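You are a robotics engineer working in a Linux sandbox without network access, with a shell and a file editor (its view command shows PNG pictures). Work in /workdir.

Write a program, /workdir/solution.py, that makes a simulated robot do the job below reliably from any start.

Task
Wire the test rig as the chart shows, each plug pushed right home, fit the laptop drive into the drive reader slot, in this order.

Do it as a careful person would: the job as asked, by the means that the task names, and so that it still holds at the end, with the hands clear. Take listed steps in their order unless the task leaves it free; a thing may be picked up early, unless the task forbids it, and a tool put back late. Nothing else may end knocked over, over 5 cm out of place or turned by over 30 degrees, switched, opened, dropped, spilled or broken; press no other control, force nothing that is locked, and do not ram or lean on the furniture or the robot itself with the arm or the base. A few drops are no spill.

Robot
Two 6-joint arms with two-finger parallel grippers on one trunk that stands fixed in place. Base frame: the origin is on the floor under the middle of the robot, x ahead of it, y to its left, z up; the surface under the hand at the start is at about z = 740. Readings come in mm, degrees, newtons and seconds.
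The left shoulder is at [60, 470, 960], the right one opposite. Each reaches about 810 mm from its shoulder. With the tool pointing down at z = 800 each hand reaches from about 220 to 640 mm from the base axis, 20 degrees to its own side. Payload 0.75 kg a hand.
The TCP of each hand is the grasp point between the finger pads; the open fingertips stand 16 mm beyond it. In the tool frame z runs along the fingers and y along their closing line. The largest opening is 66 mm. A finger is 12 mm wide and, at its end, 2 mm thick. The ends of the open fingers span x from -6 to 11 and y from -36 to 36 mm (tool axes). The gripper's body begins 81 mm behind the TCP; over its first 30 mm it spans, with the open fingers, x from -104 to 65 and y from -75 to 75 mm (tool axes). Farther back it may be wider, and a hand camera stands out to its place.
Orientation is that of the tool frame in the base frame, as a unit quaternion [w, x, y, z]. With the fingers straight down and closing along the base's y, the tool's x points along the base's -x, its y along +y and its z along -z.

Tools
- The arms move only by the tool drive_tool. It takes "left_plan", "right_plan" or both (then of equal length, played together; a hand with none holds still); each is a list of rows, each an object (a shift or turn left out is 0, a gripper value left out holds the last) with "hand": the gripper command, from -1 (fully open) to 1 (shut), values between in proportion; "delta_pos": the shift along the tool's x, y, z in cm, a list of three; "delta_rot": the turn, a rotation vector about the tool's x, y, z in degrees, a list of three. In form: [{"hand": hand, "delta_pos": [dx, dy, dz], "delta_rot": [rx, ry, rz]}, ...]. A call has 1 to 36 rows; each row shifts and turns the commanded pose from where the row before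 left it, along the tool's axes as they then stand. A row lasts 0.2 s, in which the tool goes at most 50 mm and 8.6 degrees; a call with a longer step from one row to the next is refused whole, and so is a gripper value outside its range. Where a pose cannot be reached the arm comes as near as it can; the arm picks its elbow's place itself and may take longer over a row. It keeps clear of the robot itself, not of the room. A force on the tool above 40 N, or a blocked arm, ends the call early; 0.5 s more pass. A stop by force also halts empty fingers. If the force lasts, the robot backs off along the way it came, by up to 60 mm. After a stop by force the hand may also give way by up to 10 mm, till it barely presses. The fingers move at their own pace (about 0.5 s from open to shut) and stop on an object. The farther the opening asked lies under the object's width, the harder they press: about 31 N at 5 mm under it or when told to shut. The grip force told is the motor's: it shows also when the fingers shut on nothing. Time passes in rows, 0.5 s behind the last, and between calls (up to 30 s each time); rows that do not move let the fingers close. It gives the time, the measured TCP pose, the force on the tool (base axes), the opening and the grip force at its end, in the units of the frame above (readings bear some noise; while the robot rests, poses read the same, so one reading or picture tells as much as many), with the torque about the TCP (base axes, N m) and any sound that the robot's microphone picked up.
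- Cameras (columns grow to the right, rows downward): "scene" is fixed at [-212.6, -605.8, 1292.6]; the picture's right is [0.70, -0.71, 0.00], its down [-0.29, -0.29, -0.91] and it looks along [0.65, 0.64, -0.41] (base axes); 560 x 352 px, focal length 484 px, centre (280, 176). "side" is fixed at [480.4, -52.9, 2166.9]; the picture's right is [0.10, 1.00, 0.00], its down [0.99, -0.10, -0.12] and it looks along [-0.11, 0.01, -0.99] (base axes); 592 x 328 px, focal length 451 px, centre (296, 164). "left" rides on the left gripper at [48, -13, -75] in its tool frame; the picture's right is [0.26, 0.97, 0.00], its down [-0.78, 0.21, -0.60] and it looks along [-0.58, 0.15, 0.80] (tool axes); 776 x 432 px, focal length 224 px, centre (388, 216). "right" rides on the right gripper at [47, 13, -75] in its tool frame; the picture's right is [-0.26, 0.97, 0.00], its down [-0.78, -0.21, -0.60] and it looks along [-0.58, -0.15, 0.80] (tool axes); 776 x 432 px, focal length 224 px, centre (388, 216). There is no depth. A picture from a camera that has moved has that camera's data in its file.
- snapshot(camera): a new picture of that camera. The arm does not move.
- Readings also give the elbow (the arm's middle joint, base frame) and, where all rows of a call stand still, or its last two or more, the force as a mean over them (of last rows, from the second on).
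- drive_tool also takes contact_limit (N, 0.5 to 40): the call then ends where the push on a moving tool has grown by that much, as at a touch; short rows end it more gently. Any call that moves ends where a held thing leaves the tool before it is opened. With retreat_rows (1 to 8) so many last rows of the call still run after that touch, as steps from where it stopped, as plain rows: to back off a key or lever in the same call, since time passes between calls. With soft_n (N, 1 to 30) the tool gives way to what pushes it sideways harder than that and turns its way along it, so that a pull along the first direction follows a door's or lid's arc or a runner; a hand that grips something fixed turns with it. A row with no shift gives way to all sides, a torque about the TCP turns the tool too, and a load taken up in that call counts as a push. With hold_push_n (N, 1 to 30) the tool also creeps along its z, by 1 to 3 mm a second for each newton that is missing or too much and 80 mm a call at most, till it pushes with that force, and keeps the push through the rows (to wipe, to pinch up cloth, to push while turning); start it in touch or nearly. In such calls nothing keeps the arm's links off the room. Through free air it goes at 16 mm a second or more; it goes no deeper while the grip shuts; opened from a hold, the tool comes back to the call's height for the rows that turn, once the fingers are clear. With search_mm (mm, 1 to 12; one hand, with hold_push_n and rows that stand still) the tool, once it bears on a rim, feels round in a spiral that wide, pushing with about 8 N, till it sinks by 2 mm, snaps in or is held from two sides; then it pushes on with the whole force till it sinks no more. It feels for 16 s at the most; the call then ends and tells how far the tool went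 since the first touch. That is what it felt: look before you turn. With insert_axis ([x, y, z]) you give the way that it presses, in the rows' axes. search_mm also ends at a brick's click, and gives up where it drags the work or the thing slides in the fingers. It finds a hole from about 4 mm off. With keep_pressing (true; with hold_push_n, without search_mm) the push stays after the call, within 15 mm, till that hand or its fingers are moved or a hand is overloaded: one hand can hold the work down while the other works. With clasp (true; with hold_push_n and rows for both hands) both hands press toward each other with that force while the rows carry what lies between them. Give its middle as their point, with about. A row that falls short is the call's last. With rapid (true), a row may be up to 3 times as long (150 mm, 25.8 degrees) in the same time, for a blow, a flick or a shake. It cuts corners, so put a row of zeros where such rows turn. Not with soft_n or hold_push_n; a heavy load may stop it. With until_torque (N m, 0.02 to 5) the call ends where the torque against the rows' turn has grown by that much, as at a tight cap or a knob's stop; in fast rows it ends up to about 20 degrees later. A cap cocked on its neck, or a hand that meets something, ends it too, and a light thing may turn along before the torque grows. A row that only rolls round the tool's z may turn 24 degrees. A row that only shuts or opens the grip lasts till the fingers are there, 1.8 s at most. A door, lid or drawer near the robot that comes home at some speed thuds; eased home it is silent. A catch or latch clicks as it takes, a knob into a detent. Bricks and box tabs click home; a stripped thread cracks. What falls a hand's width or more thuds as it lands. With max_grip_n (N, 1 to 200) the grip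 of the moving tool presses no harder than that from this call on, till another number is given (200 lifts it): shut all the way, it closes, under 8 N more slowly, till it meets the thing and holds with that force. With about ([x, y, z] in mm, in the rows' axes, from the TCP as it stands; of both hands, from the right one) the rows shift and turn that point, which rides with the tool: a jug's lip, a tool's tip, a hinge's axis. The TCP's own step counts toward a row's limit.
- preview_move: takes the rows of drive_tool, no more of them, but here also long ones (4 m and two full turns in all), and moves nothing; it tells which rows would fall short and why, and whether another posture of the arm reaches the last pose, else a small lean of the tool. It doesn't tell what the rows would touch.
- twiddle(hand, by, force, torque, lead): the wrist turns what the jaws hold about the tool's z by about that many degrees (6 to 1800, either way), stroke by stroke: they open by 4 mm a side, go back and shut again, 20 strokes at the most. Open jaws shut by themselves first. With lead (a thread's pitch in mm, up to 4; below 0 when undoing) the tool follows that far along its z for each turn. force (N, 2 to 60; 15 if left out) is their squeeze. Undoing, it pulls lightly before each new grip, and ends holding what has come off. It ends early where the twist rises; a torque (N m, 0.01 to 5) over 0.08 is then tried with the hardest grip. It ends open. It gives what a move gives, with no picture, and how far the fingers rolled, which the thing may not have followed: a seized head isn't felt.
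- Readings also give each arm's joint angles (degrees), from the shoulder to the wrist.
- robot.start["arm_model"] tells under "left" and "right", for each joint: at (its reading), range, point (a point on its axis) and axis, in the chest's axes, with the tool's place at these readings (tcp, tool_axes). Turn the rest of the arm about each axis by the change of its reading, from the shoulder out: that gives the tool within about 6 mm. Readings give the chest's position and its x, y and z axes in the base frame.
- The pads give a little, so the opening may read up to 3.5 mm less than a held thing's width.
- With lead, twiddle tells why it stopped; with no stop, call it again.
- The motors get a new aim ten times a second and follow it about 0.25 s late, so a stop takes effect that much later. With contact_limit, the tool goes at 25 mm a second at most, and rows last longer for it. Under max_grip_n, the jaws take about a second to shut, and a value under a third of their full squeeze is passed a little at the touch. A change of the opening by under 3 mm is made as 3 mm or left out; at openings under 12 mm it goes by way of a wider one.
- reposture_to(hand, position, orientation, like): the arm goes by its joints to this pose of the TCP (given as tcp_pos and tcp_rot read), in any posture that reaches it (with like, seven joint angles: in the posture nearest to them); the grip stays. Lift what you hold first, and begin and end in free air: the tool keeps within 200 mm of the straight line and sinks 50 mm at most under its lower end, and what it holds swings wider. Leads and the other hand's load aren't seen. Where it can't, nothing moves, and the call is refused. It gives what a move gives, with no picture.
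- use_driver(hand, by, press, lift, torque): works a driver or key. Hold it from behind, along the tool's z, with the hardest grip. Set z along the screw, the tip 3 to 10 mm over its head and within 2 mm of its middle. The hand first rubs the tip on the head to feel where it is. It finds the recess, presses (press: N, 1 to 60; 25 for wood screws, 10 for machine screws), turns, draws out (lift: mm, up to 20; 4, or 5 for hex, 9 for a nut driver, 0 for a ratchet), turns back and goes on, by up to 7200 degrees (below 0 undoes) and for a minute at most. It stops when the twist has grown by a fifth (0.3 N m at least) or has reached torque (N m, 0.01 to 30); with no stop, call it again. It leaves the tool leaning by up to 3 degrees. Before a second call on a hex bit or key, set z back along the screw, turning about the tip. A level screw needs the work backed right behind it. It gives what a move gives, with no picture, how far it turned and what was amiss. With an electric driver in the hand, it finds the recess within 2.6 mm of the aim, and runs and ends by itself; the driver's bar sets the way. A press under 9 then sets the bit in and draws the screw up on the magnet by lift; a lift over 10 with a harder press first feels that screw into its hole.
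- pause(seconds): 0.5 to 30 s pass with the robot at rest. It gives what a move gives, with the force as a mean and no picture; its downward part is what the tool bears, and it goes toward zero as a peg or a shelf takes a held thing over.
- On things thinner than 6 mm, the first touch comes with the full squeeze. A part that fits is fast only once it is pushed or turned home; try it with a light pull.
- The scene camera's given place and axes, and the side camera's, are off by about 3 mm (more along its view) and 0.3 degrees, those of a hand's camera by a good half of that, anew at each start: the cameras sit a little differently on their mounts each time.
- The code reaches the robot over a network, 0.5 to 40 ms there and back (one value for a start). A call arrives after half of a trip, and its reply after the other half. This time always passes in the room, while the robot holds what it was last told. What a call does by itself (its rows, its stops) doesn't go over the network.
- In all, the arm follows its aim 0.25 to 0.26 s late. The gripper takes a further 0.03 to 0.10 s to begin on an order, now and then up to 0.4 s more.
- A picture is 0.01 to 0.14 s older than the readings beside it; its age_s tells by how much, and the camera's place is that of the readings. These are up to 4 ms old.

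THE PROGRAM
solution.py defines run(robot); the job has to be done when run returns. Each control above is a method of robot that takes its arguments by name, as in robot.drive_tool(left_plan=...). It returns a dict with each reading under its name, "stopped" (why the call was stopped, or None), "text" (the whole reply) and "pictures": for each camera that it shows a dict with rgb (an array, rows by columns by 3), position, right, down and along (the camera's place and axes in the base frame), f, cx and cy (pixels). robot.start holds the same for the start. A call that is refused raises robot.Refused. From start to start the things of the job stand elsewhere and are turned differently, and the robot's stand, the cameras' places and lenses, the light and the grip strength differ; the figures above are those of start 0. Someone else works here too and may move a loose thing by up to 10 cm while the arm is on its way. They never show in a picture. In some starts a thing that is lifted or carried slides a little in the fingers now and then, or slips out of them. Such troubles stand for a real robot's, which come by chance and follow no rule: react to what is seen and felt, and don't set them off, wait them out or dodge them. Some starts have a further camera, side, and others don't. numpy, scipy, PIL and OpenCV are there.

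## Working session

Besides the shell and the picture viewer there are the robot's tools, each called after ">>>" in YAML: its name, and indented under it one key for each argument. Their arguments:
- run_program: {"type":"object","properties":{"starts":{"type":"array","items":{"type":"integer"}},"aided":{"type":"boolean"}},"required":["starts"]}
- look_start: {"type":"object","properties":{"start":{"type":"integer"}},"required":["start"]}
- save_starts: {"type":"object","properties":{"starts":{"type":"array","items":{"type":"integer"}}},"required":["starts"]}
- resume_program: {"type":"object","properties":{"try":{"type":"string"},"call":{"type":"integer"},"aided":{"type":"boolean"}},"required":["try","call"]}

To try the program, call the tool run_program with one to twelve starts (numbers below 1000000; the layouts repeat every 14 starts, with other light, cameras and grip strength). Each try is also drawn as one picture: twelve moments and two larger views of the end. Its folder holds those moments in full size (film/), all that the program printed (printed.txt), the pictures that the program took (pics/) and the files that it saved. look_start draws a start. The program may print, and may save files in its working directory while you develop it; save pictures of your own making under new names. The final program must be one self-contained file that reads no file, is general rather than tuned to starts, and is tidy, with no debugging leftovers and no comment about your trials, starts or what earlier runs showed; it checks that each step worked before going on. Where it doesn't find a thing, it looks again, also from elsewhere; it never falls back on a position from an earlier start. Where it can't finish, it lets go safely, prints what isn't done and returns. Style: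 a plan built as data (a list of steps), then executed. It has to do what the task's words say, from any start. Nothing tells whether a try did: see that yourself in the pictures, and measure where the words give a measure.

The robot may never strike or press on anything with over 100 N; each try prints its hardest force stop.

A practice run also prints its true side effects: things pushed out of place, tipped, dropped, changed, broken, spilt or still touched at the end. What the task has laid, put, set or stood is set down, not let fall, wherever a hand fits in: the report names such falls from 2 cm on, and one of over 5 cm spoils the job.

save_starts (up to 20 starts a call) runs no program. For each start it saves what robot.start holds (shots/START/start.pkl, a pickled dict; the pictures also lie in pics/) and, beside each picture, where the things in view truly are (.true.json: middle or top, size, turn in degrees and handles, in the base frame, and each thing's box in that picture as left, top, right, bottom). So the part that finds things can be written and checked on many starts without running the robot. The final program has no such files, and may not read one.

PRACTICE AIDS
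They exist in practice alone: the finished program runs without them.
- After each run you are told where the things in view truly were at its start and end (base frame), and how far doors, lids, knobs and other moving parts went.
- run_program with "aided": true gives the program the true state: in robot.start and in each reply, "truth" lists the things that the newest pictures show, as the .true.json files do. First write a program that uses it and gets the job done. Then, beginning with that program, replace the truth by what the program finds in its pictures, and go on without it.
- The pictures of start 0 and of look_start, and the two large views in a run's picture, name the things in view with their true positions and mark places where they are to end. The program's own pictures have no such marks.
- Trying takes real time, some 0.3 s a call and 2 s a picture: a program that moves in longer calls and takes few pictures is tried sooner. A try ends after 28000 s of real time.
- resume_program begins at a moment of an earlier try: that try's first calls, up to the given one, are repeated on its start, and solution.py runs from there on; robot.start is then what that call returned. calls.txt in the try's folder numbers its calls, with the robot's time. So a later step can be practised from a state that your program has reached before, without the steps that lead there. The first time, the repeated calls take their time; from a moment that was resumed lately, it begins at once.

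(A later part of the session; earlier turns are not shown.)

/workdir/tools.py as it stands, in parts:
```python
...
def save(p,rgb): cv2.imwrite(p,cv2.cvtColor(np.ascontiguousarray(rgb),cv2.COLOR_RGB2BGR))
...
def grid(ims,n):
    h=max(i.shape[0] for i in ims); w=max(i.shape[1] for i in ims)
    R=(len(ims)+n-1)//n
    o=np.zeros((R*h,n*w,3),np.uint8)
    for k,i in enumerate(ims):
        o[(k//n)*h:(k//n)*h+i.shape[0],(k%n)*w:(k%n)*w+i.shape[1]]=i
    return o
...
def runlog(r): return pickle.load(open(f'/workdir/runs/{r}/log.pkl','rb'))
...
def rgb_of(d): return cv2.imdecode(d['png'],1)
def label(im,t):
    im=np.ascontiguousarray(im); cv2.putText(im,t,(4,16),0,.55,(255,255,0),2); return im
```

```bash
cd /workdir && cat src/d_plug.py src/x_dbg.txt e6.py dat.py
```

```text
# ---------------------------------------------------------------------------------------------- the plugs

Sight = namedtuple("Sight", "pose quality cover")


class Plug:
    """A kind of plug. Its frame lies in the middle of its body's front face, with x towards the nose."""

    def __init__(self, tint, length, width, height, nose, corner=0.8, boot=(10.5, 3.65, 2.8)):
        self.tint, self.length, self.width, self.height, self.nose = np.float32(tint), length, width, height, nose
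        self.round = corner > 3
        angles = np.radians(np.arange(7.5, 360, 15))
        ring = np.c_[0 * angles, np.cos(angles), np.sin(angles)]
        core = np.sign(ring) * [0, width / 2 - corner, height / 2 - corner]
        self.body = np.vstack([core + ring * (corner - inset) - EX * depth for depth, inset in
                               ((0, 0.8), (0.25, 0.25), (0.8, 0), (length - 0.8, 0), (length - 0.25, 0.25), (length, 0.8))])
        self.boot = np.vstack([ring * boot[1] - EX * length, ring * boot[2] - EX * (length + boot[0])])

    def shade(self, view):
        """An image that is about 1 higher on this plug than on the bench."""
        return view.rgb / view.white @ self.tint

    def edges(self, view, pose):
        """Strokes along the outline of body and boot, in the plug's frame."""
        hulls = []
        for solid in (self.body, self.boot):
            pixels = view.project(pose(solid)).astype(np.float32)
            order = cv2.convexHull(pixels, returnPoints=False)[:, 0]
            hulls.append((solid[np.r_[order, order[0]]], pixels[np.r_[order, order[0]]]))
        found = []
        for (points, pixels), (_, other) in zip(hulls, hulls[::-1]):
            run = np.r_[0, np.cumsum(np.linalg.norm(np.diff(pixels, axis=0), axis=1))]
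            stops = np.linspace(0, run[-1], int(np.clip(run[-1] / 2, 20, 80)), endpoint=False)[:, None] + [-1.5, 0, 0.02, 1.5]
            walk = np.stack([np.interp(stops, run, column, period=run[-1]) for column in points.T], -1)
            seen = view.project(pose(walk))
            steps = np.diff(seen @ [1, 1j], axis=1)
            straight = np.abs(np.angle(steps[:, 2] / steps[:, 0])) < 0.4
            apart = np.array([cv2.pointPolygonTest(other, tuple(pixel), True) < -2 for pixel in seen[:, 1]])
            found.append(walk[straight & apart & (walk[:, 1, 0] > self.boot[-1, 0] + 1)][:, 1:3])
        return np.vstack(found)

    def fit(self, view, pose, spread):
        """The pose that lays the outline on the picture, within so many mm and degrees along the plug's own axes."""
        edges = self.edges(view, pose)
        placed = lambda x: pose @ Pose(turn(x[3:]), x[:3])
        fit = fit_outline(view, self.shade(view), lambda x: view.project(placed(x)(edges)), np.array(spread, float))
        return placed(fit.x), fit

    def measure(self, view, pose, spread):
        pose, fit = self.fit(view, pose, spread)
        seen = ~np.isnan(fit.found)
        return Sight(pose, np.nansum(fit.found) / max(seen.sum(), 0.6 * len(seen), 12), fit.cover)

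    def mask(self, view):
        """For each pixel, from 0 to 1, whether it has this lead's colour."""
        light = view.rgb / view.white
        if self.tint.sum() < -1:
            return np.clip((0.5 - light.max(2)) / 0.15, 0, 1) * np.clip(3 - 10 * np.ptp(light, axis=2) / 0.5, 0, 1)
        return np.clip(light @ self.tint / (light.mean(2) + 0.1) / 0.4 - 0.9, 0, 1)

    def find(self, view):
        """The poses of the plugs of this kind that the picture shows lying on the bench, with their quality."""
        mask, cell = self.mask(view) * view.free, 1.5
        spots = np.stack(np.meshgrid(np.arange(-230, 12, cell), np.arange(-330, 650, cell), [0], indexing="ij"), -1)[:, :, 0]
        spots = spots[:, np.abs(spots[0, :, 1] - view.pose.p[1]) < 300]
        plan = np.minimum(*(view.sample(mask, view.project(spots + EZ * (self.height / 2 + k))) for k in (-2, 2)))
        offsets = (np.arange(-22, 23)[:, None] + 1j * np.arange(-22, 23)) * cell
        yaws, scores = np.arange(0, 360, 10), []
        for yaw in yaws:
            local = offsets * np.exp(-1j * np.radians(yaw))
            along, across = local.real, np.abs(local.imag)
            beyond = np.maximum(np.abs(along) - self.length / 2, across - self.width / 2)
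            body, boot = beyond < -1, (along < 0) & (beyond > 0) & (beyond < 10) & (across < 2)
            around = (beyond > 3) & (beyond < 8) & ((along > 0) | (across > 6))
            scores.append(cv2.filter2D(plan, -1, 0.85 * body / body.sum() + 0.15 * boot / boot.sum() - around / around.sum()))
        best, found = np.max(scores, 0), []
        for _ in range(8):
            peak = np.unravel_index(np.argmax(best), best.shape)
            if best[peak] < 0.55:
                break
            yaw = yaws[np.argmax([score[peak] for score in scores])]
            best[np.linalg.norm(spots - spots[peak], axis=2) < 15] = 0
            tries = []
            for way in (yaw, yaw + 180):
                pose = Pose(turn(EZ * way), spots[peak] + EZ * self.height / 2) @ Pose(p=EX * self.length / 2)
                tries.append(self.measure(view, pose, (3, 2, 0.3, 1, 1, 7)))
            found.append(max(tries, key=lambda sight: sight.quality))
        kept = []
        for sight in sorted(found, key=lambda sight: -sight.quality):
            if sight.quality > 0.72 and all(norm(self.middle(sight.pose) - self.middle(k.pose)) > 24 for k in kept):
                kept.append(sight)
        return kept

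    def middle(self, pose):
        return pose(-EX * (self.length / 2 + 3))


PLUGS = {"black": Plug([-0.55, -0.55, -0.55], 31, 19.3, 11, 10),
         "red": Plug([1.5, -0.75, -0.75], 30, 11.7, 11.7, 10, corner=5.85),
         "blue": Plug([-1.0, -0.5, 1.5], 29, 15.4, 10, 10.5),
         "green": Plug([-1.2, 2.4, -1.2], 27, 14.4, 13, 14.5)}

import pickle, time
LOG=dict(views=[],moves=[],notes=[],calls=[])
def r1(v,n=1): return np.round(v,n).tolist()
class Spy:
    def __init__(s,robot):
        s.r=robot; s.start=robot.start; s.Refused=robot.Refused; s.truth={}; s.calls=0; s.see(robot.start); s.tag=None; s.t=0
    def see(s,r):
        if r.get('truth'): s.last_truth=r['truth']
    def __getattr__(s,n):
        f=getattr(s.r,n)
        def g(**kw):
            r=f(**kw); s.calls+=1; s.see(r); s.last=r; s.t=r.get('t',s.t); LOG['calls'].append((n,kw,{k:v for k,v in r.items() if k not in('pictures','truth')},s.tag)); return r
        return g
_snap=Arm.snapshot
def snapshot(self):
    v=_snap(self); p=self.robot.last['pictures'][self.side]
    d=dict(png=cv2.imencode('.png',p['rgb'])[1],f=p['f'],cx=p['cx'],cy=p['cy'],side=self.side,tag=self.robot.tag,call=self.robot.calls,q=self.q.copy(),opening=self.opening,prior=(v.pose.R,v.pose.p),truth=self.robot.last.get('truth'),state0=self.state.copy(),cover0=self.cover.copy(),given=p['position'],mount=(self.mount(self.state).R,self.mount(self.state).p),pose=(v.pose.R,v.pose.p),located=False)
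    LOG['views'].append(d); v.log=d; return v
Arm.snapshot=snapshot
_look=Arm.look
def look(self,*a,**k):
    v=_look(self,*a,**k); v.log.update(pose=(v.pose.R,v.pose.p),located=v.located,state=self.state.copy(),doubt=v.doubt,tool=(self.tool.R,self.tool.p))
    if v.located: v.log.update(surprise=v.surprise,raw=(v.raw.R,v.raw.p),cover=v.cover,matches=len(v.matches))
    return v
Arm.look=look
def record(self,before,q,planned,ways): LOG['moves'].append(dict(side=self.side,before=before,want=q,planned=planned,ways=ways,got=self.q.copy(),stopped=self.stopped,call=self.robot.calls,tag=self.robot.tag))
Arm.record=record
def dump(robot):
    LOG['start']={k:v for k,v in robot.start.items() if k!='pictures'}
    pickle.dump(LOG,open('log.pkl','wb'))
def say(v): print('  look',v.log['tag'],len(LOG['views'])-1,'doubt %.1f'%v.doubt,(len(v.matches),r1(v.surprise)) if v.located else 'NOT LOCATED')
def to_base(arm,p): return arm.rig(arm.state)(p)
def run(robot):
    robot=Spy(robot)
    try: body(robot)
    finally: dump(robot)
def body(robot):
    fronts=Fronts(); arms={s:Arm(robot,s) for s in('left','right')}
    def look(arm,tag):
        robot.tag=tag; v=arm.look(fronts)
        if not v.located: print('NL',tag,end='; ')
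        return v
    def heard(arm): return [l for l in arm.reply['text'].split('\n') if 'heard' in l or 'stopped' in l]
    for side,jobs in (('left',(('red',0,329),('red',1,222),('black',0,440),('black',1,264))),('right',(('blue',0,138),('green',0,96),('blue',1,0),('green',1,-96)))):
        arm=arms[side]; y=220+arm.sign*230
        arm.go(Pose(hand_axes(72),[-110,y,330])); robot.tag='fingers'; arm.find_fingers()
        arm.go(Pose(hand_axes(50),[-80,y,130])); look(arm,'cal')
        mid=-arm.state[13]
        arm.go(Pose(hand_axes(35),[-80,mid+arm.sign*100,90])); look(arm,'cal')
        for col,k,sy in jobs:
            plug=PLUGS[col]
            arm.go(Pose(hand_axes(15),[-140,min(sy+40,450) if side=='left' else min(sy+40,130),170]),opening=66); v=look(arm,col+' survey')
            S=sorted([s for s in plug.find(v)],key=lambda s:-s.quality)[:2-k]
            if not S: print('none',col); continue
            P=max(S,key=lambda s:s.pose.p[1]).pose
            lean=25; th=np.radians(lean)
            hold=Pose(hand_axes(lean),[-13-TIP_Z*np.sin(th)+4*np.cos(th),0,1.2+TIP_Z*np.cos(th)+TIP_X[1]*np.sin(th)-plug.height/2])
            flat=lambda P:Pose(turn(EZ*heading(P.R[:,0])),[*P.p[:2],plug.height/2])
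            print('==',col,k,r1(P.p),round(heading(P.R[:,0])))
            try:
                arm.go((flat(P)@hold).moved([-5,0,45]),opening=plug.width+16); v=look(arm,col+' above')
                s=plug.measure(v,flat(P),(3,3,.3,1,1,4)); P=s.pose
                arm.go((flat(P)@hold).moved([0,0,6]),pace=10); v=look(arm,col+' near')
                s=plug.measure(v,flat(P),(1.5,1.5,.2,1,1,3)); P=s.pose; G=flat(P)@hold
                arm.settle(G.p,care=(.4,.6,1),within=.7,tries=3); e=r1(arm.tool.minus(G))
                arm.open_to(0); v=look(arm,col+' gripped')
                s=plug.measure(v,flat(P),(1.5,1.5,.15,1,.7,2)); held=arm.tool.inv@s.pose
                def rel(h): return r1((hold@h).minus(Pose()),2)
                print(' grip',arm.opening,e,'held',rel(held),'q%.2f'%s.quality)
                def chk(v,tag):
                    a=plug.measure(v,arm.tool@held,(.5,.3,.15,.3,.5,.3)); b=plug.measure(v,arm.tool@held,(3,.3,2,.5,8,.5))
                    print('  ',tag,rel(arm.tool.inv@a.pose),'%.2f'%a.quality,rel(arm.tool.inv@b.pose),'%.2f'%b.quality)
                nose=held(EX*plug.nose); sock=np.array([0,sy,SOCKET_Z])
                at=lambda x,z=0:Pose(p=sock+[x-plug.nose,0,z])@held.inv
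                up=arm.tool.moved([-8,0,50]); arm.go(up,at(-55,22),at(-40,6),at(-24,2)); v=look(arm,col+' pre'); chk(v,'pre')
                aim=np.zeros(3); inside=False
                for dy,dz in ((0,0),(0,.8),(0,-.8),(.8,0),(-.8,0),(.8,.8),(-.8,-.8),(-.8,.8),(.8,-.8),(0,1.6),(0,-1.6)):
                    aim=sock+[0,dy,dz]; o=[]
                    for x in ((-14,-9,-5,-2) if dy==dz==0 else (-9,-5,-2)):
                        arm.shift(aim+[x,0,.1*max(-x-5,0)]-arm.tool(nose),nose,(.3,1,1)); o.append(r1(arm.tool(nose)-sock))
                        if x==-9 and dy==dz==0: v=look(arm,col+' close'); chk(v,'close')
                    F0=arm.force
                    for x in (1.5,4.5):
                        p=arm.tool(nose); arm.shift([x-p[0],*(.5*(aim-p)[1:]*(x<2))],nose,(1,1,1),free=False); o.append(r1(arm.tool(nose)-sock))
                        if arm.tool(nose)[0]<-.2 and x>2: break
                    print('  peck',(dy,dz),o[-3:],r1(arm.force-F0,0))
                    if arm.tool(nose)[0]>2: inside=True; break
                    v=look(arm,col+' blocked'); chk(v,'blocked')
                    arm.shift([-14,0,1],nose,(.3,1,1),pace=3)
                if inside:
                    for P_ in (4,8,12,16,20,24,28):
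                        arm.press(EX*P_,nose); print('  press',P_,r1(arm.tool(nose)-sock-EX*plug.nose),r1(arm.force-F0,0),heard(arm))
                        if heard(arm): break
                    v=look(arm,col+' in'); chk(v,'in')
                    arm.press(EX*0.1,nose); print('  relax',r1(arm.tool(nose)-sock-EX*plug.nose),r1(arm.force-F0,0))
                arm.open_to(plug.width+12); print('  open',r1(arm.tool(nose)-sock-EX*plug.nose))
                arm.go(arm.tool.moved([-8,0,25]),arm.tool.moved([-35,0,50])); v=look(arm,col+' after')
                s=plug.measure(v,Pose(p=sock),(3,.4,.4,1,2,1)); print('  after',r1(s.pose.minus(Pose(p=sock))),'%.2f'%s.quality)
            except Trouble as e: print(e); arm.open_to(40)
        arm.go(Pose(hand_axes(35),[-110,mid+arm.sign*330,200]))
from tools import *; import core; from core import *
import glob
np.set_printoptions(suppress=True,linewidth=200,precision=2)
def mkview(d,pose=None):
    v=View(dict(rgb=rgb_of(d),f=d['f'],cx=d['cx'],cy=d['cy']),pose or Pose(*d['pose']))
    hidden=np.zeros(v.grey.shape,np.uint8); m=Pose(*d['mount'])
    for piece,side in itertools.product(FINGER,(-1,1)):
        px=v.project((piece+EY*d['opening']/2)*[1,side,1],m)
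        cv2.fillConvexPoly(hidden,cv2.convexHull(np.round(px.clip(-3000,3000)).astype(np.int32)),1)
    v.free=cv2.dilate(hidden,np.ones((3,3),np.uint8))==0; v.located=d['located']; v.d=d
    return v
def things(L,truth=None):
    T={}
    for t in L['start']['truth']: T.setdefault(t['name'],[]).append(t)
    O=np.array([T['drive reader slot'][0]['top'][0]-44,T['drive reader slot'][0]['top'][1],739.7])
    if truth is not None:
        T={}
        for t in truth: T.setdefault(t['name'],[]).append(t)
    return T,O
RUNS13=['013_start112','013_start113','013_start100','013_start104','013_start107']
def draw(v,plug,pose,fit=None,edges=None,k=4,size=(70,70),gamma=.7):
    c=v.project(pose([-plug.length*.6,0,0])).astype(int); x0,y0=c[0]-size[0],c[1]-size[1]
    im=cv2.warpAffine(v.rgb,np.float32([[k,0,-k*x0],[0,k,-k*y0]]),(2*k*size[0],2*k*size[1]),flags=cv2.INTER_CUBIC)
    im=np.ascontiguousarray((255*(im.clip(0,255)/255)**gamma).astype('u1'))
    e=plug.edges(v,pose) if edges is None else edges
    for i,p in enumerate(v.project(pose(e[:,0]))):
        f=1 if fit is None or len(fit.found)!=len(e) else fit.found[i]
        cv2.circle(im,tuple(np.round((p-[x0,y0])*k*8).astype(int)),10,(255,255,0) if f==1 else (255,0,255) if f==0 else (0,255,255),-1,cv2.LINE_AA,3)
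    return im[::-1,::-1]

_runlog=runlog
def runlog(r):
    L=_runlog(r)
    if int(r[:3])<=15:
        for d in L['views']:
            for k in('pose','tool','raw'):
                if k in d: d[k]=(d[k][0],d[k][1]+[0,0,3])
    return L
```

```bash
cd /workdir && cat e4.py tools.py tmp/v4.py an17.py; python an17.py | head -60; cat runs/016_start0/printed.txt | head -150
```

```text
def run(robot):
    robot=Spy(robot)
    try: body(robot)
    finally: dump(robot)
def body(robot):
    fronts=Fronts(); arms={s:Arm(robot,s) for s in('left','right')}
    T={}
    for t in robot.start['truth']: T.setdefault(t['name'],[]).append(t)
    O=np.array([T['drive reader slot'][0]['top'][0]-44,T['drive reader slot'][0]['top'][1],742.5])
    def look(arm,tag):
        robot.tag=tag; v=arm.look(fronts)
        if not v.located: print('NL',tag,end='; ')
        return v
    def brief(r): return [l for l in r['text'].split('\n') if not l.startswith(('left','right','chest','t:','truth'))]
    for side,cols,ys in (('left',('black','red'),(440,260)),('right',('blue','green'),(130,-50))):
        arm=arms[side]; y=220+arm.sign*230
        arm.go(Pose(hand_axes(72),[-110,y,330])); robot.tag='fingers'; print(arm.find_fingers(),end=' ')
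        arm.go(Pose(hand_axes(50),[-80,y,130])); look(arm,'cal')
        arm.go(Pose(hand_axes(35),[-80,-O[1]+arm.sign*100,90])); look(arm,'cal')
        for y in ys:
            arm.go(Pose(hand_axes(15),[-140,y,170]),opening=66); look(arm,'survey')
        for col in cols:
          for t in sorted(T[col+' plug'],key=lambda t:-t['centre'][1]):
            yaw=wrap(t['yaw']+90); plug=Pose(turn(EZ*yaw),np.array(t['centre'])-O)
            try:
                arm.go(plug@Pose(hand_axes(25),[5,0,55]),opening=66); look(arm,col+' above')
                arm.go(plug@Pose(hand_axes(25),[0,0,28])); look(arm,col+' near')
                arm.go(arm.tool.moved([0,0,30]))
            except Trouble as e: print(e)
        if side=='left': arm.go(Pose(hand_axes(45,-40),[-130,-O[1]+arm.sign*30,170])); look(arm,'watch')
    left=arms['left']
    arm.go(Pose(hand_axes(15),[-150,-60,190]),Pose(hand_axes(15),[-130,-190,190])); look(arm,'drive survey')
    t=T['laptop drive'][0]; D=Pose(turn(EZ*(t['yaw']+180)),np.array(t['centre'])-O+[0,0,50])
    arm.go(D.moved([-30,0,60])@Pose(hand_axes(15,-(t['yaw']+180)*.6))); look(arm,'drive above')
    hold=Pose(hand_axes(0),[0,0,-10]); G=D@hold
    arm.go(G.moved([0,0,45]),opening=40); look(arm,'drive near')
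    arm.go(G,pace=8); arm.settle(G.p); look(arm,'drive down'); arm.open_to(0); print('grip',arm.opening); look(arm,'drive gripped')
    arm.go(G.moved([0,0,35]),pace=6); arm.go(G.moved([0,0,100])); look(arm,'drive lifted')
    S=Pose(turn(EZ*90),[44,0,68.5+100])@hold
    arm.go(S.moved([0,0,30]),S.moved([0,0,12])); look(arm,'drive over'); look(left,'watch over')
    tip=hold.inv([0,0,-100])
    for z in (8,4): arm.shift(np.array([44,0,68.5+z])-arm.tool(tip),tip,(1,1,.3))
    look(arm,'drive close'); look(left,'watch close'); print(r1(arm.tool(tip)-[44,0,68.5]),r1(S.minus(arm.tool)[3:]))
    for z in (0,-5,-10,-20,-30,-40):
        arm.shift(np.array([44,0,68.5+z])-arm.tool(tip),tip,(1,1,.3)); print(r1(arm.tool(tip)-[44,0,68.5]),r1(arm.force,0),brief(arm.reply))
        if arm.tool(tip)[2]-68.5>z+4: break
    arm.drive(arm.still(4),hold_push_n=20); print('push',r1(arm.tool(tip)-[44,0,68.5]),r1(arm.force,0),brief(arm.reply)); look(arm,'drive in'); look(left,'watch in')
    arm.go(arm.tool); arm.open_to(30); arm.go(arm.tool.moved([0,0,50])); look(left,'watch after')
import pickle, json, numpy as np, cv2
def load(s): return pickle.load(open(f'/workdir/shots/{s}/start.pkl','rb'))
def save(p,rgb): cv2.imwrite(p,cv2.cvtColor(np.ascontiguousarray(rgb),cv2.COLOR_RGB2BGR))
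def up(im,k): return cv2.resize(im,None,fx=k,fy=k,interpolation=cv2.INTER_CUBIC)
def grid(ims,n):
    h=max(i.shape[0] for i in ims); w=max(i.shape[1] for i in ims)
    R=(len(ims)+n-1)//n
    o=np.zeros((R*h,n*w,3),np.uint8)
    for k,i in enumerate(ims):
        o[(k//n)*h:(k//n)*h+i.shape[0],(k%n)*w:(k%n)*w+i.shape[1]]=i
    return o
from scipy.spatial.transform import Rotation as Rot
def camRT(d): 
    R=np.stack([d['right'],d['down'],d['along']],1); u,_,v=np.linalg.svd(R); return u@v,np.array(d['position'],float)
def proj(P,R,t,d):
    q=(np.asarray(P,float)-t)@R
    return np.stack([d['cx']-.5+d['f']*q[...,0]/q[...,2],d['cy']-.5+d['f']*q[...,1]/q[...,2]],-1),q[...,2]
def rect(d,R,t,X,y0,y1,z0,z1,res):
    ys=np.arange(y0,y1,-res); zs=np.arange(z1,z0,-res)
    Y,Z=np.meshgrid(ys,zs); uv,dep=proj(np.stack([np.full_like(Y,X),Y,Z],-1),R,t,d)
    uv[dep<5]=-100
    return cv2.remap(d['rgb'],uv[...,0].astype('f'),uv[...,1].astype('f'),cv2.INTER_CUBIC)
def runlog(r): return pickle.load(open(f'/workdir/runs/{r}/log.pkl','rb'))
def scatter(panels,W=400,H=260,n=4):
    ims=[]
    for title,series in panels:
        im=np.full((H,W,3),255,'u1'); X=np.concatenate([s[0] for s in series]);Y=np.concatenate([s[1] for s in series])
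        x0,x1,y0,y1=X.min(),X.max()+1e-9,Y.min(),Y.max()+1e-9
        fx=lambda x:int(10+(x-x0)/(x1-x0)*(W-20)); fy=lambda y:int(H-10-(y-y0)/(y1-y0)*(H-40))
        cv2.line(im,(fx(0),25),(fx(0),H),(200,200,200));cv2.line(im,(0,fy(0)),(W,fy(0)),(200,200,200))
        for k,(xs,ys) in enumerate(series):
            for a,b in zip(xs,ys): cv2.circle(im,(fx(a),fy(b)),2,[(255,0,0),(0,150,0),(0,0,255),(200,150,0),(200,0,200),(0,180,200)][k%6],-1)
        cv2.putText(im,f'{title} x[{x0:.2f},{x1:.2f}] y[{y0:.2f},{y1:.2f}]',(3,14),0,.42,(0,0,0)); cv2.rectangle(im,(0,0),(W-1,H-1),(0,0,0)); ims.append(im)
    return grid(ims,n)
def rgb_of(d): return cv2.imdecode(d['png'],1)
def label(im,t):
    im=np.ascontiguousarray(im); cv2.putText(im,t,(4,16),0,.55,(255,255,0),2); return im
import sys; sys.path.insert(0,'/workdir')
from tools import *
L=runlog(sys.argv[1]); V=L['views']; ids=eval(sys.argv[2]); k=float(sys.argv[3]) if len(sys.argv)>3 else 1; n=int(sys.argv[4]) if len(sys.argv)>4 else 2
def crop(d):
    im=rgb_of(d)
    if k>1: im=up(im[70:270,268:508][::-1,::-1],k)
    else: im=im[::-1,::-1]
    return (255*(im/255.)**.75).astype('u1')
save('tmp/f.png',grid([label(crop(V[i]),f"{i} {V[i]['tag']}") for i in ids],n))
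from dat import *
import glob,json
for s in range(14):
    T={}
    for f in glob.glob(f'shots/{s}/pics/*.true.json'):
        J=json.load(open(f)); J=J if isinstance(J,list) else J.get('things',J)
        for t in J:
            key=(t['name'],tuple(t.get('centre',t.get('top',[0]))))
            T[key]=t
    slot=[t for t in T.values() if t['name']=='drive reader slot']
    if not slot: print(s,'no slot'); continue
    O=np.array([slot[0]['top'][0]-44,slot[0]['top'][1],740])
    o=[]
    for col in PLUGS:
        ts=sorted([t for t in T.values() if t['name']==col+' plug'],key=lambda t:-t['centre'][1])
        o.append(col[:3]+' '+' '.join('(%d,%d)'%tuple(np.array(t['centre'])[:2]-O[:2]) for t in ts)+' %d'%(ts[0]['yaw']+90))
    t=[t for t in T.values() if t['name']=='laptop drive']
    print(s,O[:2],' | '.join(o),'| drive',[(np.array(t['centre'])[:2]-O[:2],t['yaw']+90) for t in t])
0 [ 497. -195.] bla (-22,513) (-58,428) -23 | red (-51,351) (-94,270) -28 | blu (-40,66) (-51,-20) -4 | gre (-31,16) (-50,-74) -10 | drive [(array([ -49., -187.]), -13.0)]
1 [ 498. -295.] bla (-34,549) (-78,468) -28 | red (-111,366) (-89,277) 14 | blu (-71,125) (-33,41) 24 | gre (-102,26) (-105,-66) -2 | drive [(array([ -97., -217.]), -52.0)]
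2 [ 497. -195.] bla (-49,535) (-39,443) 6 | red (-70,305) (-28,223) 27 | blu (-95,210) (-72,121) 14 | gre (-52,2) (-33,-88) 12 | drive [(array([ -43., -186.]), 0.0)]
3 [ 497. -195.] bla (-67,438) (-26,355) 26 | red (-140,353) (-118,265) 14 | blu (-88,202) (-95,110) -5 | gre (-92,6) (-117,-83) -16 | drive [(array([ -42., -180.]), -50.0)]
4 [ 497. -195.] bla (-86,514) (-104,424) -11 | red (-69,337) (-72,245) -2 | blu (-58,173) (-53,81) 3 | gre (-62,-17) (-109,-96) -30 | drive [(array([ -62., -210.]), -36.0)]
5 [ 498. -195.] bla (-45,444) (-30,353) 9 | red (-108,352) (-136,265) -18 | blu (-87,196) (-81,105) 4 | gre (-118,40) (-77,-42) 27 | drive [(array([ -77., -203.]), -35.0)]
6 [ 497. -195.] bla (-88,474) (-56,388) 20 | red (-19,268) (-23,176) -2 | blu (-58,215) (-89,129) -19 | gre (-99,43) (-70,-44) 18 | drive [(array([ -69., -176.]), -21.0)]
7 [ 498. -195.] bla (-105,477) (-56,399) 32 | red (-112,325) (-137,237) -16 | blu (-58,184) (-40,93) 11 | gre (-23,-48) (-54,-135) -20 | drive [(array([ -68., -209.]), -72.0)]
8 [ 497. -195.] bla (-61,543) (-84,454) -14 | red (-78,307) (-64,216) 9 | blu (-78,148) (-98,32) 14 | gre (-40,8) (-106,-77) -27 | drive [(array([ -97., -195.]), -54.0)]
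9 [ 498. -245.] bla (-67,475) (-23,394) 29 | red (-49,244) (-48,152) 1 | blu (-70,103) (-45,14) 15 | gre (-112,-11) (-64,-90) 32 | drive [(array([ -98., -189.]), -42.0)]
10 [ 497. -195.] bla (-28,462) (-57,375) -19 | red (-101,330) (-89,238) 7 | blu (-24,196) (-30,105) -3 | gre (-117,45) (-132,-46) -9 | drive [(array([ -60., -185.]), -7.0)]
11 [ 497. -195.] bla (-138,498) (-92,419) 29 | red (-54,369) (-80,280) -17 | blu (-20,152) (-62,70) -27 | gre (-43,-29) (-26,-119) 11 | drive [(array([ -91., -199.]), -28.0)]
12 [ 497. -195.] bla (-91,538) (-69,449) 14 | red (-142,350) (-97,266) 22 | blu (-72,208) (-101,120) -26 | gre (-63,4) (-82,-87) -12 | drive [(array([ -83., -179.]), -48.0)]
13 [ 497. -195.] bla (-22,517) (-65,436) -28 | red (-65,346) (-35,259) 19 | blu (-55,201) (-93,115) -24 | gre (-20,23) (-57,-61) -26 | drive [(array([ -59., -207.]), -55.0)]
== red 0 [-38.8, 343.3, 5.8] -28
 grip 10.4 [1.5, -1.1, 0.2, -0.4, 0.1, 0.4] held [-1.55, 0.43, -0.07, 0.4, 0.46, 0.48] q0.65
   pre [-1.16, 0.32, 0.21, 0.42, 0.06, 0.24] 0.85 [-1.39, 0.1, 0.74, 0.46, -0.83, -0.15] 0.89
   close [-1.34, 0.32, 0.29, 0.41, 0.19, 0.24] 0.83 [-1.91, 0.03, 1.12, 0.46, -0.55, -0.11] 0.89
  peck (0, 0) [[-2.4, 0.4, 0.1], [1.3, 0.1, -0.5], [2.8, 0.1, -0.5]] [-4.0, 1.0, 2.0]
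  press 4 [-6.4, 0.2, -0.4] [-4.0, -0.0, 1.0] []
  press 8 [-5.8, 0.0, -0.3] [-5.0, -1.0, -0.0] []
  press 12 [-4.3, -0.0, -0.5] [-12.0, 3.0, -0.0] []
  press 16 [-3.4, 0.3, -0.5] [-14.0, 2.0, 0.0] []
  press 20 [0.1, 0.3, -0.3] [-11.0, -0.0, -4.0] ['heard: snap']
   in [-1.85, 0.23, 0.11, 0.39, 0.8, 0.38] 0.75 [-2.54, -0.1, 1.5, 0.43, -0.14, 0.09] 0.91
  relax [0.7, 0.1, -0.8] [-2.0, -0.0, 2.0]
  open [2.0, 0.6, -0.2]
  after [1.0, -0.2, -0.4, 0.1, 0.6, 0.6] 1.00
== red 1 [-77.1, 255.8, 5.8] -7
 grip 10.6 [-0.4, 0.6, -0.4, -0.8, -1.0, -0.1] held [0.22, -0.0, 0.39, 0.62, 0.45, -0.22] q0.86
   pre [0.5, -0.04, 0.44, 0.61, 0.22, -0.33] 0.88 [0.72, -0.03, 0.38, 0.58, -0.39, -0.45] 0.88
   close [0.39, 0.09, 0.61, 0.61, -0.01, -0.08] 0.88 [0.12, 0.03, 0.88, 0.59, -0.3, -0.16] 0.88
  peck (0, 0) [[-2.7, -0.2, 0.3], [0.8, -0.3, 0.1], [1.9, -0.8, 0.3]] [-4.0, 2.0, 0.0]
   blocked [0.35, 0.1, 0.61, 0.6, 0.06, -0.08] 0.88 [-0.02, 0.03, 0.94, 0.58, -0.01, -0.11] 0.88
  peck (0, 0.8) [[-0.9, -0.5, 2.1], [0.9, -0.9, 1.7], [1.6, -2.0, 1.1]] [-3.0, 4.0, -0.0]
   blocked [0.37, 0.12, 0.63, 0.6, -0.04, -0.04] 0.88 [0.03, 0.05, 0.98, 0.57, -0.37, -0.12] 0.88
  peck (0, -0.8) [[-1.7, -0.7, 0.5], [1.3, -0.1, 0.2], [2.2, -0.1, -0.0]] [-5.0, 5.0, 1.0]
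  press 4 [-7.4, 0.1, 0.1] [-4.0, 3.0, -2.0] []
  press 8 [-6.6, 0.0, 0.2] [-1.0, -5.0, -1.0] []
  press 12 [-5.0, -0.1, 0.2] [-8.0, 2.0, -3.0] []
  press 16 [-3.9, -0.0, 0.4] [-15.0, 6.0, -1.0] []
  press 20 [-0.4, -0.0, 0.5] [-13.0, 2.0, -4.0] ['heard: snap']
   in [0.4, 0.02, 0.65, 0.61, -0.11, -0.14] 0.88 [0.06, -0.08, 1.06, 0.56, -0.71, -0.3] 0.88
  relax [0.0, -0.4, -0.1] [-3.0, 6.0, -1.0]
  open [0.2, -0.5, -0.1]
  after [0.8, -0.0, 0.0, -0.1, 0.8, -0.3] 1.00
== black 0 [-8.6, 506.4, 5.4] -23
NL black gripped;  grip 18.8 [0.1, -0.5, 0.1, -0.3, -1.0, 0.0] held [0.73, 0.11, -0.1, -0.24, 0.66, -0.02] q0.96
NL black pre;    pre [0.23, 0.04, 0.06, -0.35, 1.12, -0.09] 0.90 [-0.47, -0.02, 0.46, -0.12, 2.13, 0.09] 0.96
NL black close;    close [0.25, 0.07, 0.03, -0.34, 1.1, -0.08] 0.88 [-0.31, 0.06, 0.37, -0.13, 1.92, 0.16] 0.88
  peck (0, 0) [[-2.9, 1.3, 0.2], [1.3, -0.3, -0.5], [2.9, -1.1, -0.7]] [-7.0, 3.0, 3.0]
  press 4 [-6.8, -1.0, -0.5] [-7.0, 2.0, 1.0] []
  press 8 [-6.3, -0.7, -0.3] [-9.0, 1.0, 1.0] []
  press 12 [-5.6, -0.7, -0.3] [-10.0, 2.0, -1.0] []
  press 16 [-4.4, -0.5, -0.5] [-17.0, 4.0, -3.0] []
  press 20 [-0.1, -0.7, -0.4] [-13.0, 2.0, -6.0] ['heard: snap']
NL black in;    in [0.33, 0.11, -0.01, -0.29, 0.97, -0.02] 0.68 [0.02, 0.03, 0.95, -0.25, -0.33, -0.1] 0.68
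  relax [0.1, -0.7, -0.6] [-1.0, -0.0, 0.0]
  open [0.3, -0.8, -0.7]
  after [3.9, -0.5, 0.3, 0.1, -1.2, 0.2] 0.50
== black 1 [-53.3, 423.0, 5.5] 34
 grip 19.2 [-0.2, 0.2, -0.1, -0.8, -0.9, 0.1] held [-0.66, 0.42, 0.24, 1.44, 0.44, 1.69] q0.91
   pre [-0.84, 0.4, 0.32, 1.45, 0.68, 1.86] 1.00 [-0.99, 0.42, 0.4, 1.49, 0.92, 1.94] 0.98
   close [-0.79, 0.42, 0.32, 1.4, 0.6, 1.8] 0.91 [-0.94, 0.44, 0.42, 1.39, 0.79, 1.88] 0.91
  peck (0, 0) [[-1.5, 0.5, -0.6], [0.4, -0.5, 0.8], [1.3, -1.1, 0.2]] [-4.0, 2.0, 3.0]
   blocked [-0.78, 0.51, 0.16, 1.47, 1.24, 1.69] 0.94 [-0.88, 0.51, 0.12, 1.54, 1.68, 1.75] 0.94
  peck (0, 0.8) [[-0.8, 0.4, 0.4], [0.5, -0.4, 0.2], [1.4, -1.3, 0.3]] [-7.0, 6.0, 2.0]
   blocked [-0.79, 0.51, 0.18, 1.48, 1.22, 1.55] 0.94 [-0.92, 0.45, 0.16, 1.51, 1.72, 1.52] 0.94
  peck (0, -0.8) [[-2.0, 1.2, -1.2], [1.1, -1.1, 0.4], [1.3, -1.4, 0.1]] [-7.0, 7.0, 3.0]
   blocked [-0.76, 0.58, 0.14, 1.48, 1.22, 1.51] 0.94 [-0.86, 0.52, 0.09, 1.54, 1.72, 1.47] 0.94
  peck (0.8, 0) [[-1.4, 1.0, 1.0], [1.0, -0.2, 0.4], [1.6, -0.5, 0.2]] [-6.0, 6.0, 2.0]
   blocked [-0.75, 0.56, 0.17, 1.44, 1.11, 1.36] 0.92 [-0.83, 0.48, 0.1, 1.41, 1.57, 1.27] 0.92
  peck (-0.8, 0) [[-2.8, -2.3, -0.9], [0.6, -1.9, 0.1], [0.8, -2.8, -0.7]] [-6.0, 3.0, 2.0]
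   blocked [-0.71, 0.55, 0.13, 1.47, 1.07, 1.29] 0.91 [-0.78, 0.46, 0.03, 1.42, 1.58, 1.17] 0.91
  peck (0.8, 0.8) [[-2.5, 1.8, -0.4], [0.9, 0.6, 0.4], [1.9, -0.5, 0.5]] [-7.0, 6.0, 1.0]
   blocked [-0.77, 0.57, 0.17, 1.48, 1.2, 1.25] 0.94 [-1.0, 0.44, 0.21, 1.45, 1.84, 1.14] 0.94
  peck (-0.8, -0.8) [[-1.7, -0.9, -0.2], [1.0, -1.2, 0.2], [1.2, -1.2, -0.1]] [5.0, -11.0, 7.0]
   blocked [-0.79, 0.59, 0.18, 1.47, 1.19, 1.22] 0.92 [-1.11, 0.43, 0.26, 1.44, 2.0, 1.1] 0.92
  peck (-0.8, 0.8) [[-4.1, 0.2, 0.1], [0.6, -2.8, 2.5], [0.7, -4.5, 1.5]] [-23.0, 23.0, 4.0]
   blocked [-0.7, 0.64, 0.15, 1.42, 0.99, 1.21] 0.91 [-0.81, 0.47, 0.11, 1.3, 1.45, 0.99] 0.91
  peck (0.8, -0.8) [[-1.6, 1.2, -1.3], [0.9, 1.4, -1.6], [1.1, 1.3, -1.7]] [6.0, -9.0, 5.0]
   blocked [-0.78, 0.55, 0.19, 1.5, 1.15, 1.09] 0.91 [-1.0, 0.39, 0.21, 1.45, 1.8, 0.92] 0.90
  peck (0, 1.6) [[-2.8, -0.2, 1.1], [0.8, -0.5, 0.0], [1.2, -0.6, 0.1]] [-10.0, 8.0, 3.0]
   blocked [-0.79, 0.6, 0.21, 1.43, 1.12, 1.14] 0.92 [-0.96, 0.44, 0.24, 1.33, 1.6, 0.95] 0.94
  peck (0, -1.6) [[-1.1, -0.9, -0.8], [0.8, -0.6, -1.6], [0.9, -1.1, -1.5]] [-5.0, 6.0, 4.0]
   blocked [-0.75, 0.6, 0.19, 1.45, 1.01, 1.1] 0.91 [-0.85, 0.44, 0.19, 1.33, 1.36, 0.88] 0.92
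  open [-23.6, -1.4, -0.1]
  after [4.8, 0.0, 0.1, 0.1, 0.3, -0.2] 0.18
== blue 0 [-26.8, 64.7, 4.9] -5
 grip 15.0 [0.2, 1.0, -0.0, 0.1, 0.0, -0.3] held [0.37, -0.13, 0.22, -0.02, -0.88, 1.0] q0.91
   pre [0.34, -0.14, 0.27, -0.06, -1.02, 0.87] 0.90 [-0.11, -0.13, 0.56, -0.16, -0.56, 0.68] 0.92
   close [0.29, -0.18, 0.34, -0.05, -1.23, 0.77] 0.90 [-0.43, -0.13, 0.84, -0.19, -0.66, 0.53] 0.88
  peck (0, 0) [[-1.9, -0.5, 0.5], [1.3, 0.5, -0.3], [2.1, 1.2, -0.6]] [-6.0, -3.0, 3.0]
  press 4 [-8.3, 1.2, -0.6] [-6.0, -0.0, 1.0] []
  press 8 [-6.7, 0.5, -0.4] [-10.0, -2.0, -0.0] []
  press 12 [-5.5, -0.0, -0.5] [-7.0, 1.0, -1.0] []
  press 16 [-4.1, -0.1, -0.6] [-15.0, -4.0, -1.0] []
  press 20 [0.4, -0.4, -0.4] [-10.0, 1.0, -4.0] ['heard: snap']
   in [0.29, -0.0, 0.32, -0.01, -1.46, 0.67] 0.74 [-0.5, -0.14, 1.17, 0.01, -1.78, 0.23] 0.90
  relax [0.3, -0.2, -0.4] [-2.0, -2.0, 0.0]
  open [0.3, -0.1, -0.2]
  after [-0.0, -0.2, 0.2, -0.2, -0.5, -0.5] 1.00
== green 0 [-47.6, 19.6, 6.5] 163
NL green above; NL green near; NL green gripped;  grip 0.0 [0.5, 3.2, 31.1, 4.6, -1.5, 5.5] held [0.28, 5.6, -30.72, 4.74, -0.37, -5.4] q0.00
   pre [0.28, 5.6, -30.72, 4.74, -0.37, -5.4] 0.00 [0.28, 5.6, -30.72, 4.74, -0.37, -5.4] 0.00
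   close [0.28, 5.6, -30.72, 4.74, -0.37, -5.4] 0.00 [0.28, 5.6, -30.72, 4.74, -0.37, -5.4] 0.00
  peck (0, 0) [[-1.7, 0.7, 0.7], [1.2, 0.8, -0.5], [3.8, 1.9, -1.3]] [-0.0, 1.0, -0.0]
  press 4 [-7.6, 0.0, 0.2] [0.0, 0.0, -1.0] []
  press 8 [0.2, -4.7, 3.0] [0.0, 1.0, 0.0] []
  press 12 [8.0, -7.2, 7.1] [-5.0, 1.0, -0.0] []
  press 16 [8.2, -7.4, 6.9] [-17.0, -2.0, 0.0] []
  press 20 [8.3, -7.5, 6.9] [-19.0, -4.0, -0.0] []
  press 24 [8.3, -7.6, 6.7] [-23.0, -4.0, 0.0] []
  press 28 [7.6, -6.0, 6.7] [7.0, 9.0, -1.0] ['stopped in row 3 (right hand): the force on the tool passed its limit at 40 N (the readings are from after the stop); the commanded pose is now the measured one']
   in [0.28, 5.6, -30.72, 4.74, -0.37, -5.4] 0.00 [0.28, 5.6, -30.72, 4.74, -0.37, -5.4] 0.00
  relax [7.6, -6.2, 6.3] [1.0, 3.0, 3.0]
  open [6.6, -4.8, 6.0]
  after [0.0, 0.0, 0.0, 0.0, 0.0, 0.0] 0.00
== blue 1 [-44.8, -14.4, 4.9] -32
NL blue gripped;  grip 14.8 [-0.7, 1.1, 0.1, 0.2, -0.4, -0.1] held [1.35, -0.83, 0.15, -0.02, -0.05, -1.51] q0.87
   pre [1.35, -0.68, 0.16, -0.02, 0.06, -1.46] 0.88 [1.1, -0.63, 0.29, -0.09, 0.44, -1.5] 0.88
   close [1.41, -0.67, 0.24, -0.03, -0.18, -1.44] 0.88 [1.02, -0.59, 0.52, -0.09, 0.04, -1.44] 0.86
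  peck (0, 0) [[-2.5, -0.7, -1.2], [1.0, 0.0, -0.2], [2.0, 0.3, -0.1]] [-6.0, -1.0, 2.0]
   blocked [1.38, -0.67, 0.26, -0.01, -0.05, -1.36] 0.88 [0.62, -0.53, 0.76, -0.14, 0.66, -1.44] 0.86
  peck (0, 0.8) [[-2.0, -0.1, 1.1], [1.1, 1.4, 0.8], [1.0, 2.7, -2.2]] [-8.0, -4.0, 2.0]
   blocked [1.4, -0.68, 0.28, -0.02, -0.32, -1.34] 0.88 [0.85, -0.57, 0.7, -0.03, -0.15, -1.32] 0.88
  peck (0, -0.8) [[-0.9, -0.0, 1.1], [1.2, 1.7, 0.0], [1.3, 2.6, -1.5]] [6.0, 6.0, 4.0]
   blocked [1.31, -0.75, 0.3, -0.01, -0.25, -1.3] 0.88 [0.37, -0.55, 0.94, -0.1, 0.44, -1.35] 0.88
  peck (0.8, 0) [[-2.1, 2.0, -0.8], [0.4, 1.7, -0.3], [1.3, 1.3, -1.4]] [-8.0, -4.0, -1.0]
   blocked [1.37, -0.78, 0.3, -0.01, -0.32, -1.31] 0.88 [0.52, -0.6, 0.93, -0.06, 0.12, -1.35] 0.88
  peck (-0.8, 0) [[-1.9, -1.2, -0.9], [0.9, -1.4, -0.5], [2.8, -0.4, -0.3]] [-5.0, -2.0, -0.0]
  press 4 [-7.6, -0.4, -0.3] [-3.0, 0.0, -2.0] []
  press 8 [-7.3, -0.5, -0.2] [-8.0, -1.0, -3.0] []
  press 12 [-6.6, -0.6, -0.2] [-5.0, 2.0, -3.0] []
  press 16 [-5.2, -0.8, -0.2] [-15.0, -3.0, -4.0] []
  press 20 [-2.6, -1.0, -0.1] [-11.0, -0.0, -6.0] []
  press 24 [-0.4, -1.1, -0.3] [-21.0, -4.0, -4.0] ['heard: snap']
   in [1.24, -0.81, 0.21, -0.01, -0.07, -1.41] 0.72 [0.57, -0.64, 1.16, -0.07, -0.61, -1.37] 0.88
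  relax [-0.6, -0.8, -0.3] [1.0, 2.0, 0.0]
  open [-0.9, -0.6, -0.4]
  after [-0.4, 0.1, 0.5, 1.0, 0.3, 0.0] 1.00
== green 1 [-40.0, -75.7, 6.5] -8
 grip 13.9 [-0.0, 0.6, -0.1, 0.1, -0.4, -0.4] held [0.03, -0.09, 0.03, -0.32, 0.35, 0.4] q0.77
   pre [0.12, -0.16, 0.05, -0.27, 0.45, 0.26] 0.75 [-0.26, -0.14, 0.24, -0.32, 1.06, 0.1] 0.75
   close [0.06, -0.18, 0.1, -0.23, 0.34, 0.23] 0.75 [-0.42, -0.14, 0.37, -0.22, 0.95, 0.04] 0.75
  peck (0, 0) [[-1.8, -0.1, -0.6], [1.6, -0.5, 0.2], [3.0, -0.6, -0.2]] [-1.0, 0.0, -1.0]
  press 4 [-10.5, -0.0, -0.1] [2.0, 3.0, -1.0] []
  press 8 [-9.2, -0.2, 0.0] [-2.0, 2.0, -2.0] []
  press 12 [-7.3, -0.4, -0.3] [-5.0, 1.0, -4.0] []
  press 16 [-5.8, -0.4, -0.2] [-9.0, 1.0, -2.0] []
  press 20 [-4.3, -0.6, -0.2] [-14.0, -1.0, -2.0] []
  press 24 [-0.4, -0.6, -0.0] [-17.0, -2.0, -6.0] ['heard: snap']
   in [0.08, -0.11, 0.14, -0.31, 0.18, 0.31] 0.77 [-0.24, -0.06, 0.44, -0.33, 0.09, 0.26] 0.77
  relax [-0.2, -0.4, -0.2] [2.0, 4.0, 4.0]
  open [-0.3, -0.6, -0.0]
  after [-0.5, -0.3, 0.2, 0.4, 0.8, -0.0] 1.00
```

View /workdir/start0/pics/000_scene.png

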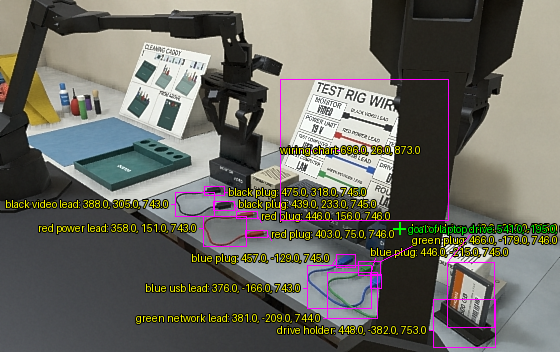

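```bash
cd /workdir && ls runs/016_start0 runs/016_start0/film && python - <<'E'
from tools import *
L=runlog('016_start0')
print([(i,v['tag']) for i,v in enumerate(L['views']) if 'survey' in v['tag'] or 'above' in v['tag']])
E
python tmp/v4.py 016_start0 "[3,11,21,29]" 1 2
```

```text
runs/016_start0:
calls.txt
film
film.png
log.pkl
pics
printed.txt
solution.py

runs/016_start0/film:
00_0s.png
01_25s.png
02_57s.png
03_81s.png
04_104s.png
05_133s.png
06_181s.png
07_226s.png
08_281s.png
09_349s.png
10_461s.png
11_547s.png
[(3, 'red survey'), (4, 'red above'), (11, 'red survey'), (12, 'red above'), (21, 'black survey'), (22, 'black above'), (29, 'black survey'), (30, 'black above'), (50, 'blue survey'), (51, 'blue above'), (58, 'green survey'), (59, 'green above'), (66, 'blue survey'), (67, 'blue above'), (78, 'green survey'), (79, 'green above')]
```

View /workdir/tmp/f.png

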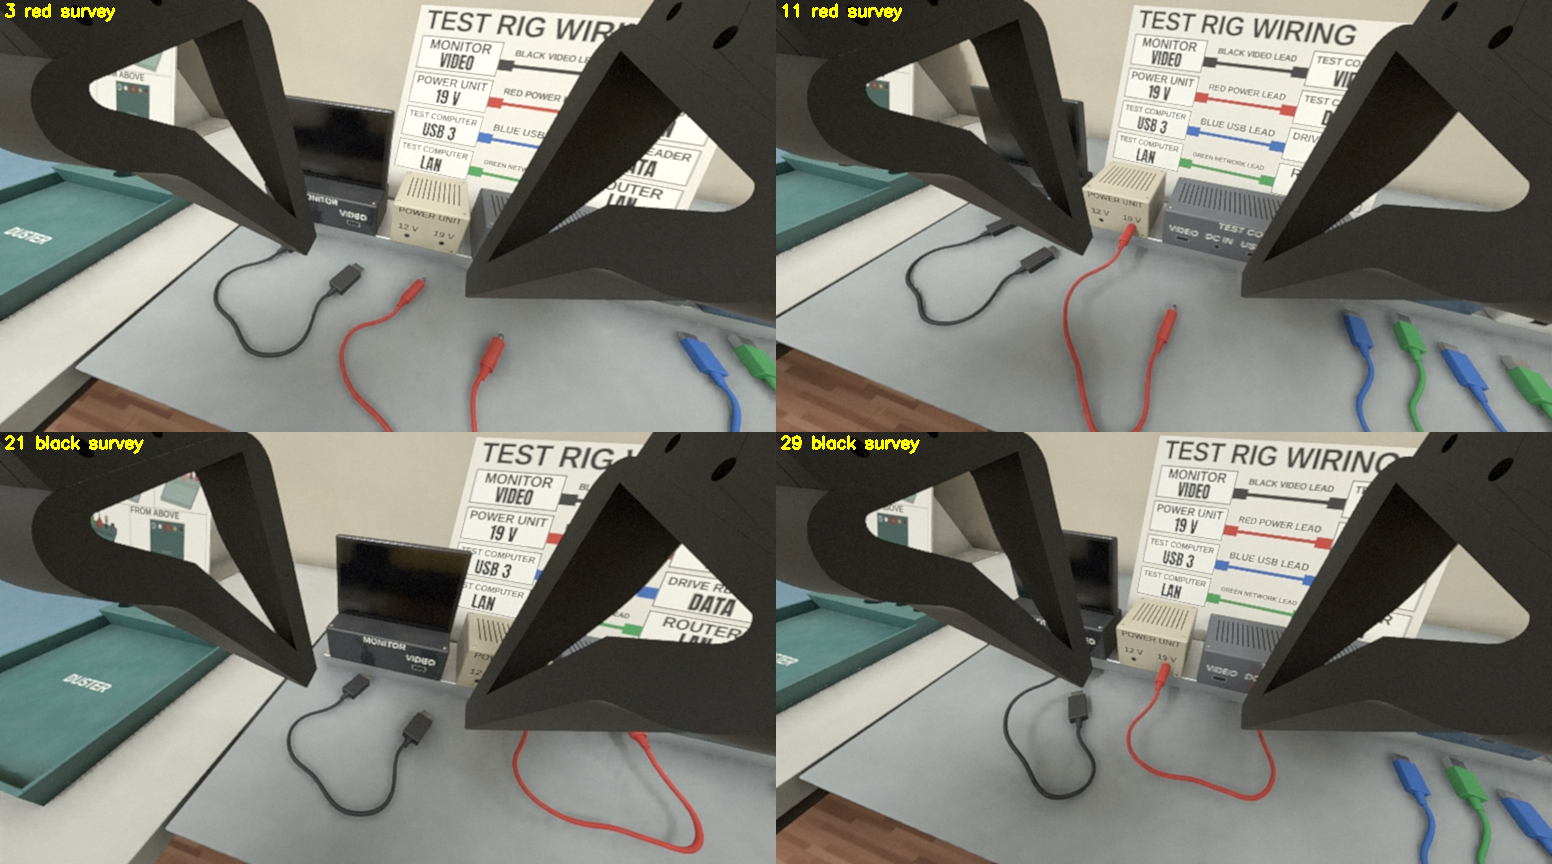

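```bash
cd /workdir && python - <<'E'
from tools import *
L=runlog('013_start112')
print([(i,v['tag'],v['located']) for i,v in enumerate(L['views']) if 'drive' in v['tag']])
ims=[]
for r in ['013_start112','013_start113','013_start107']:
    L=runlog(r)
    for v in L['views']:
        if v['tag'] in('drive survey','drive above','drive near'):
            ims.append(label(cv2.resize((255*(rgb_of(v)[::-1,::-1]/255.)**.75).astype('u1'),None,fx=.8,fy=.8,interpolation=cv2.INTER_AREA),r+v['tag']))
save('tmp/f.png',grid(ims,3))
E
```

```text
[(27, 'drive survey', True), (28, 'drive above', True), (29, 'drive near', True), (30, 'drive down', True), (31, 'drive gripped', True), (32, 'drive lifted', False), (33, 'drive over', False), (35, 'drive close', False), (37, 'drive in', False)]
```

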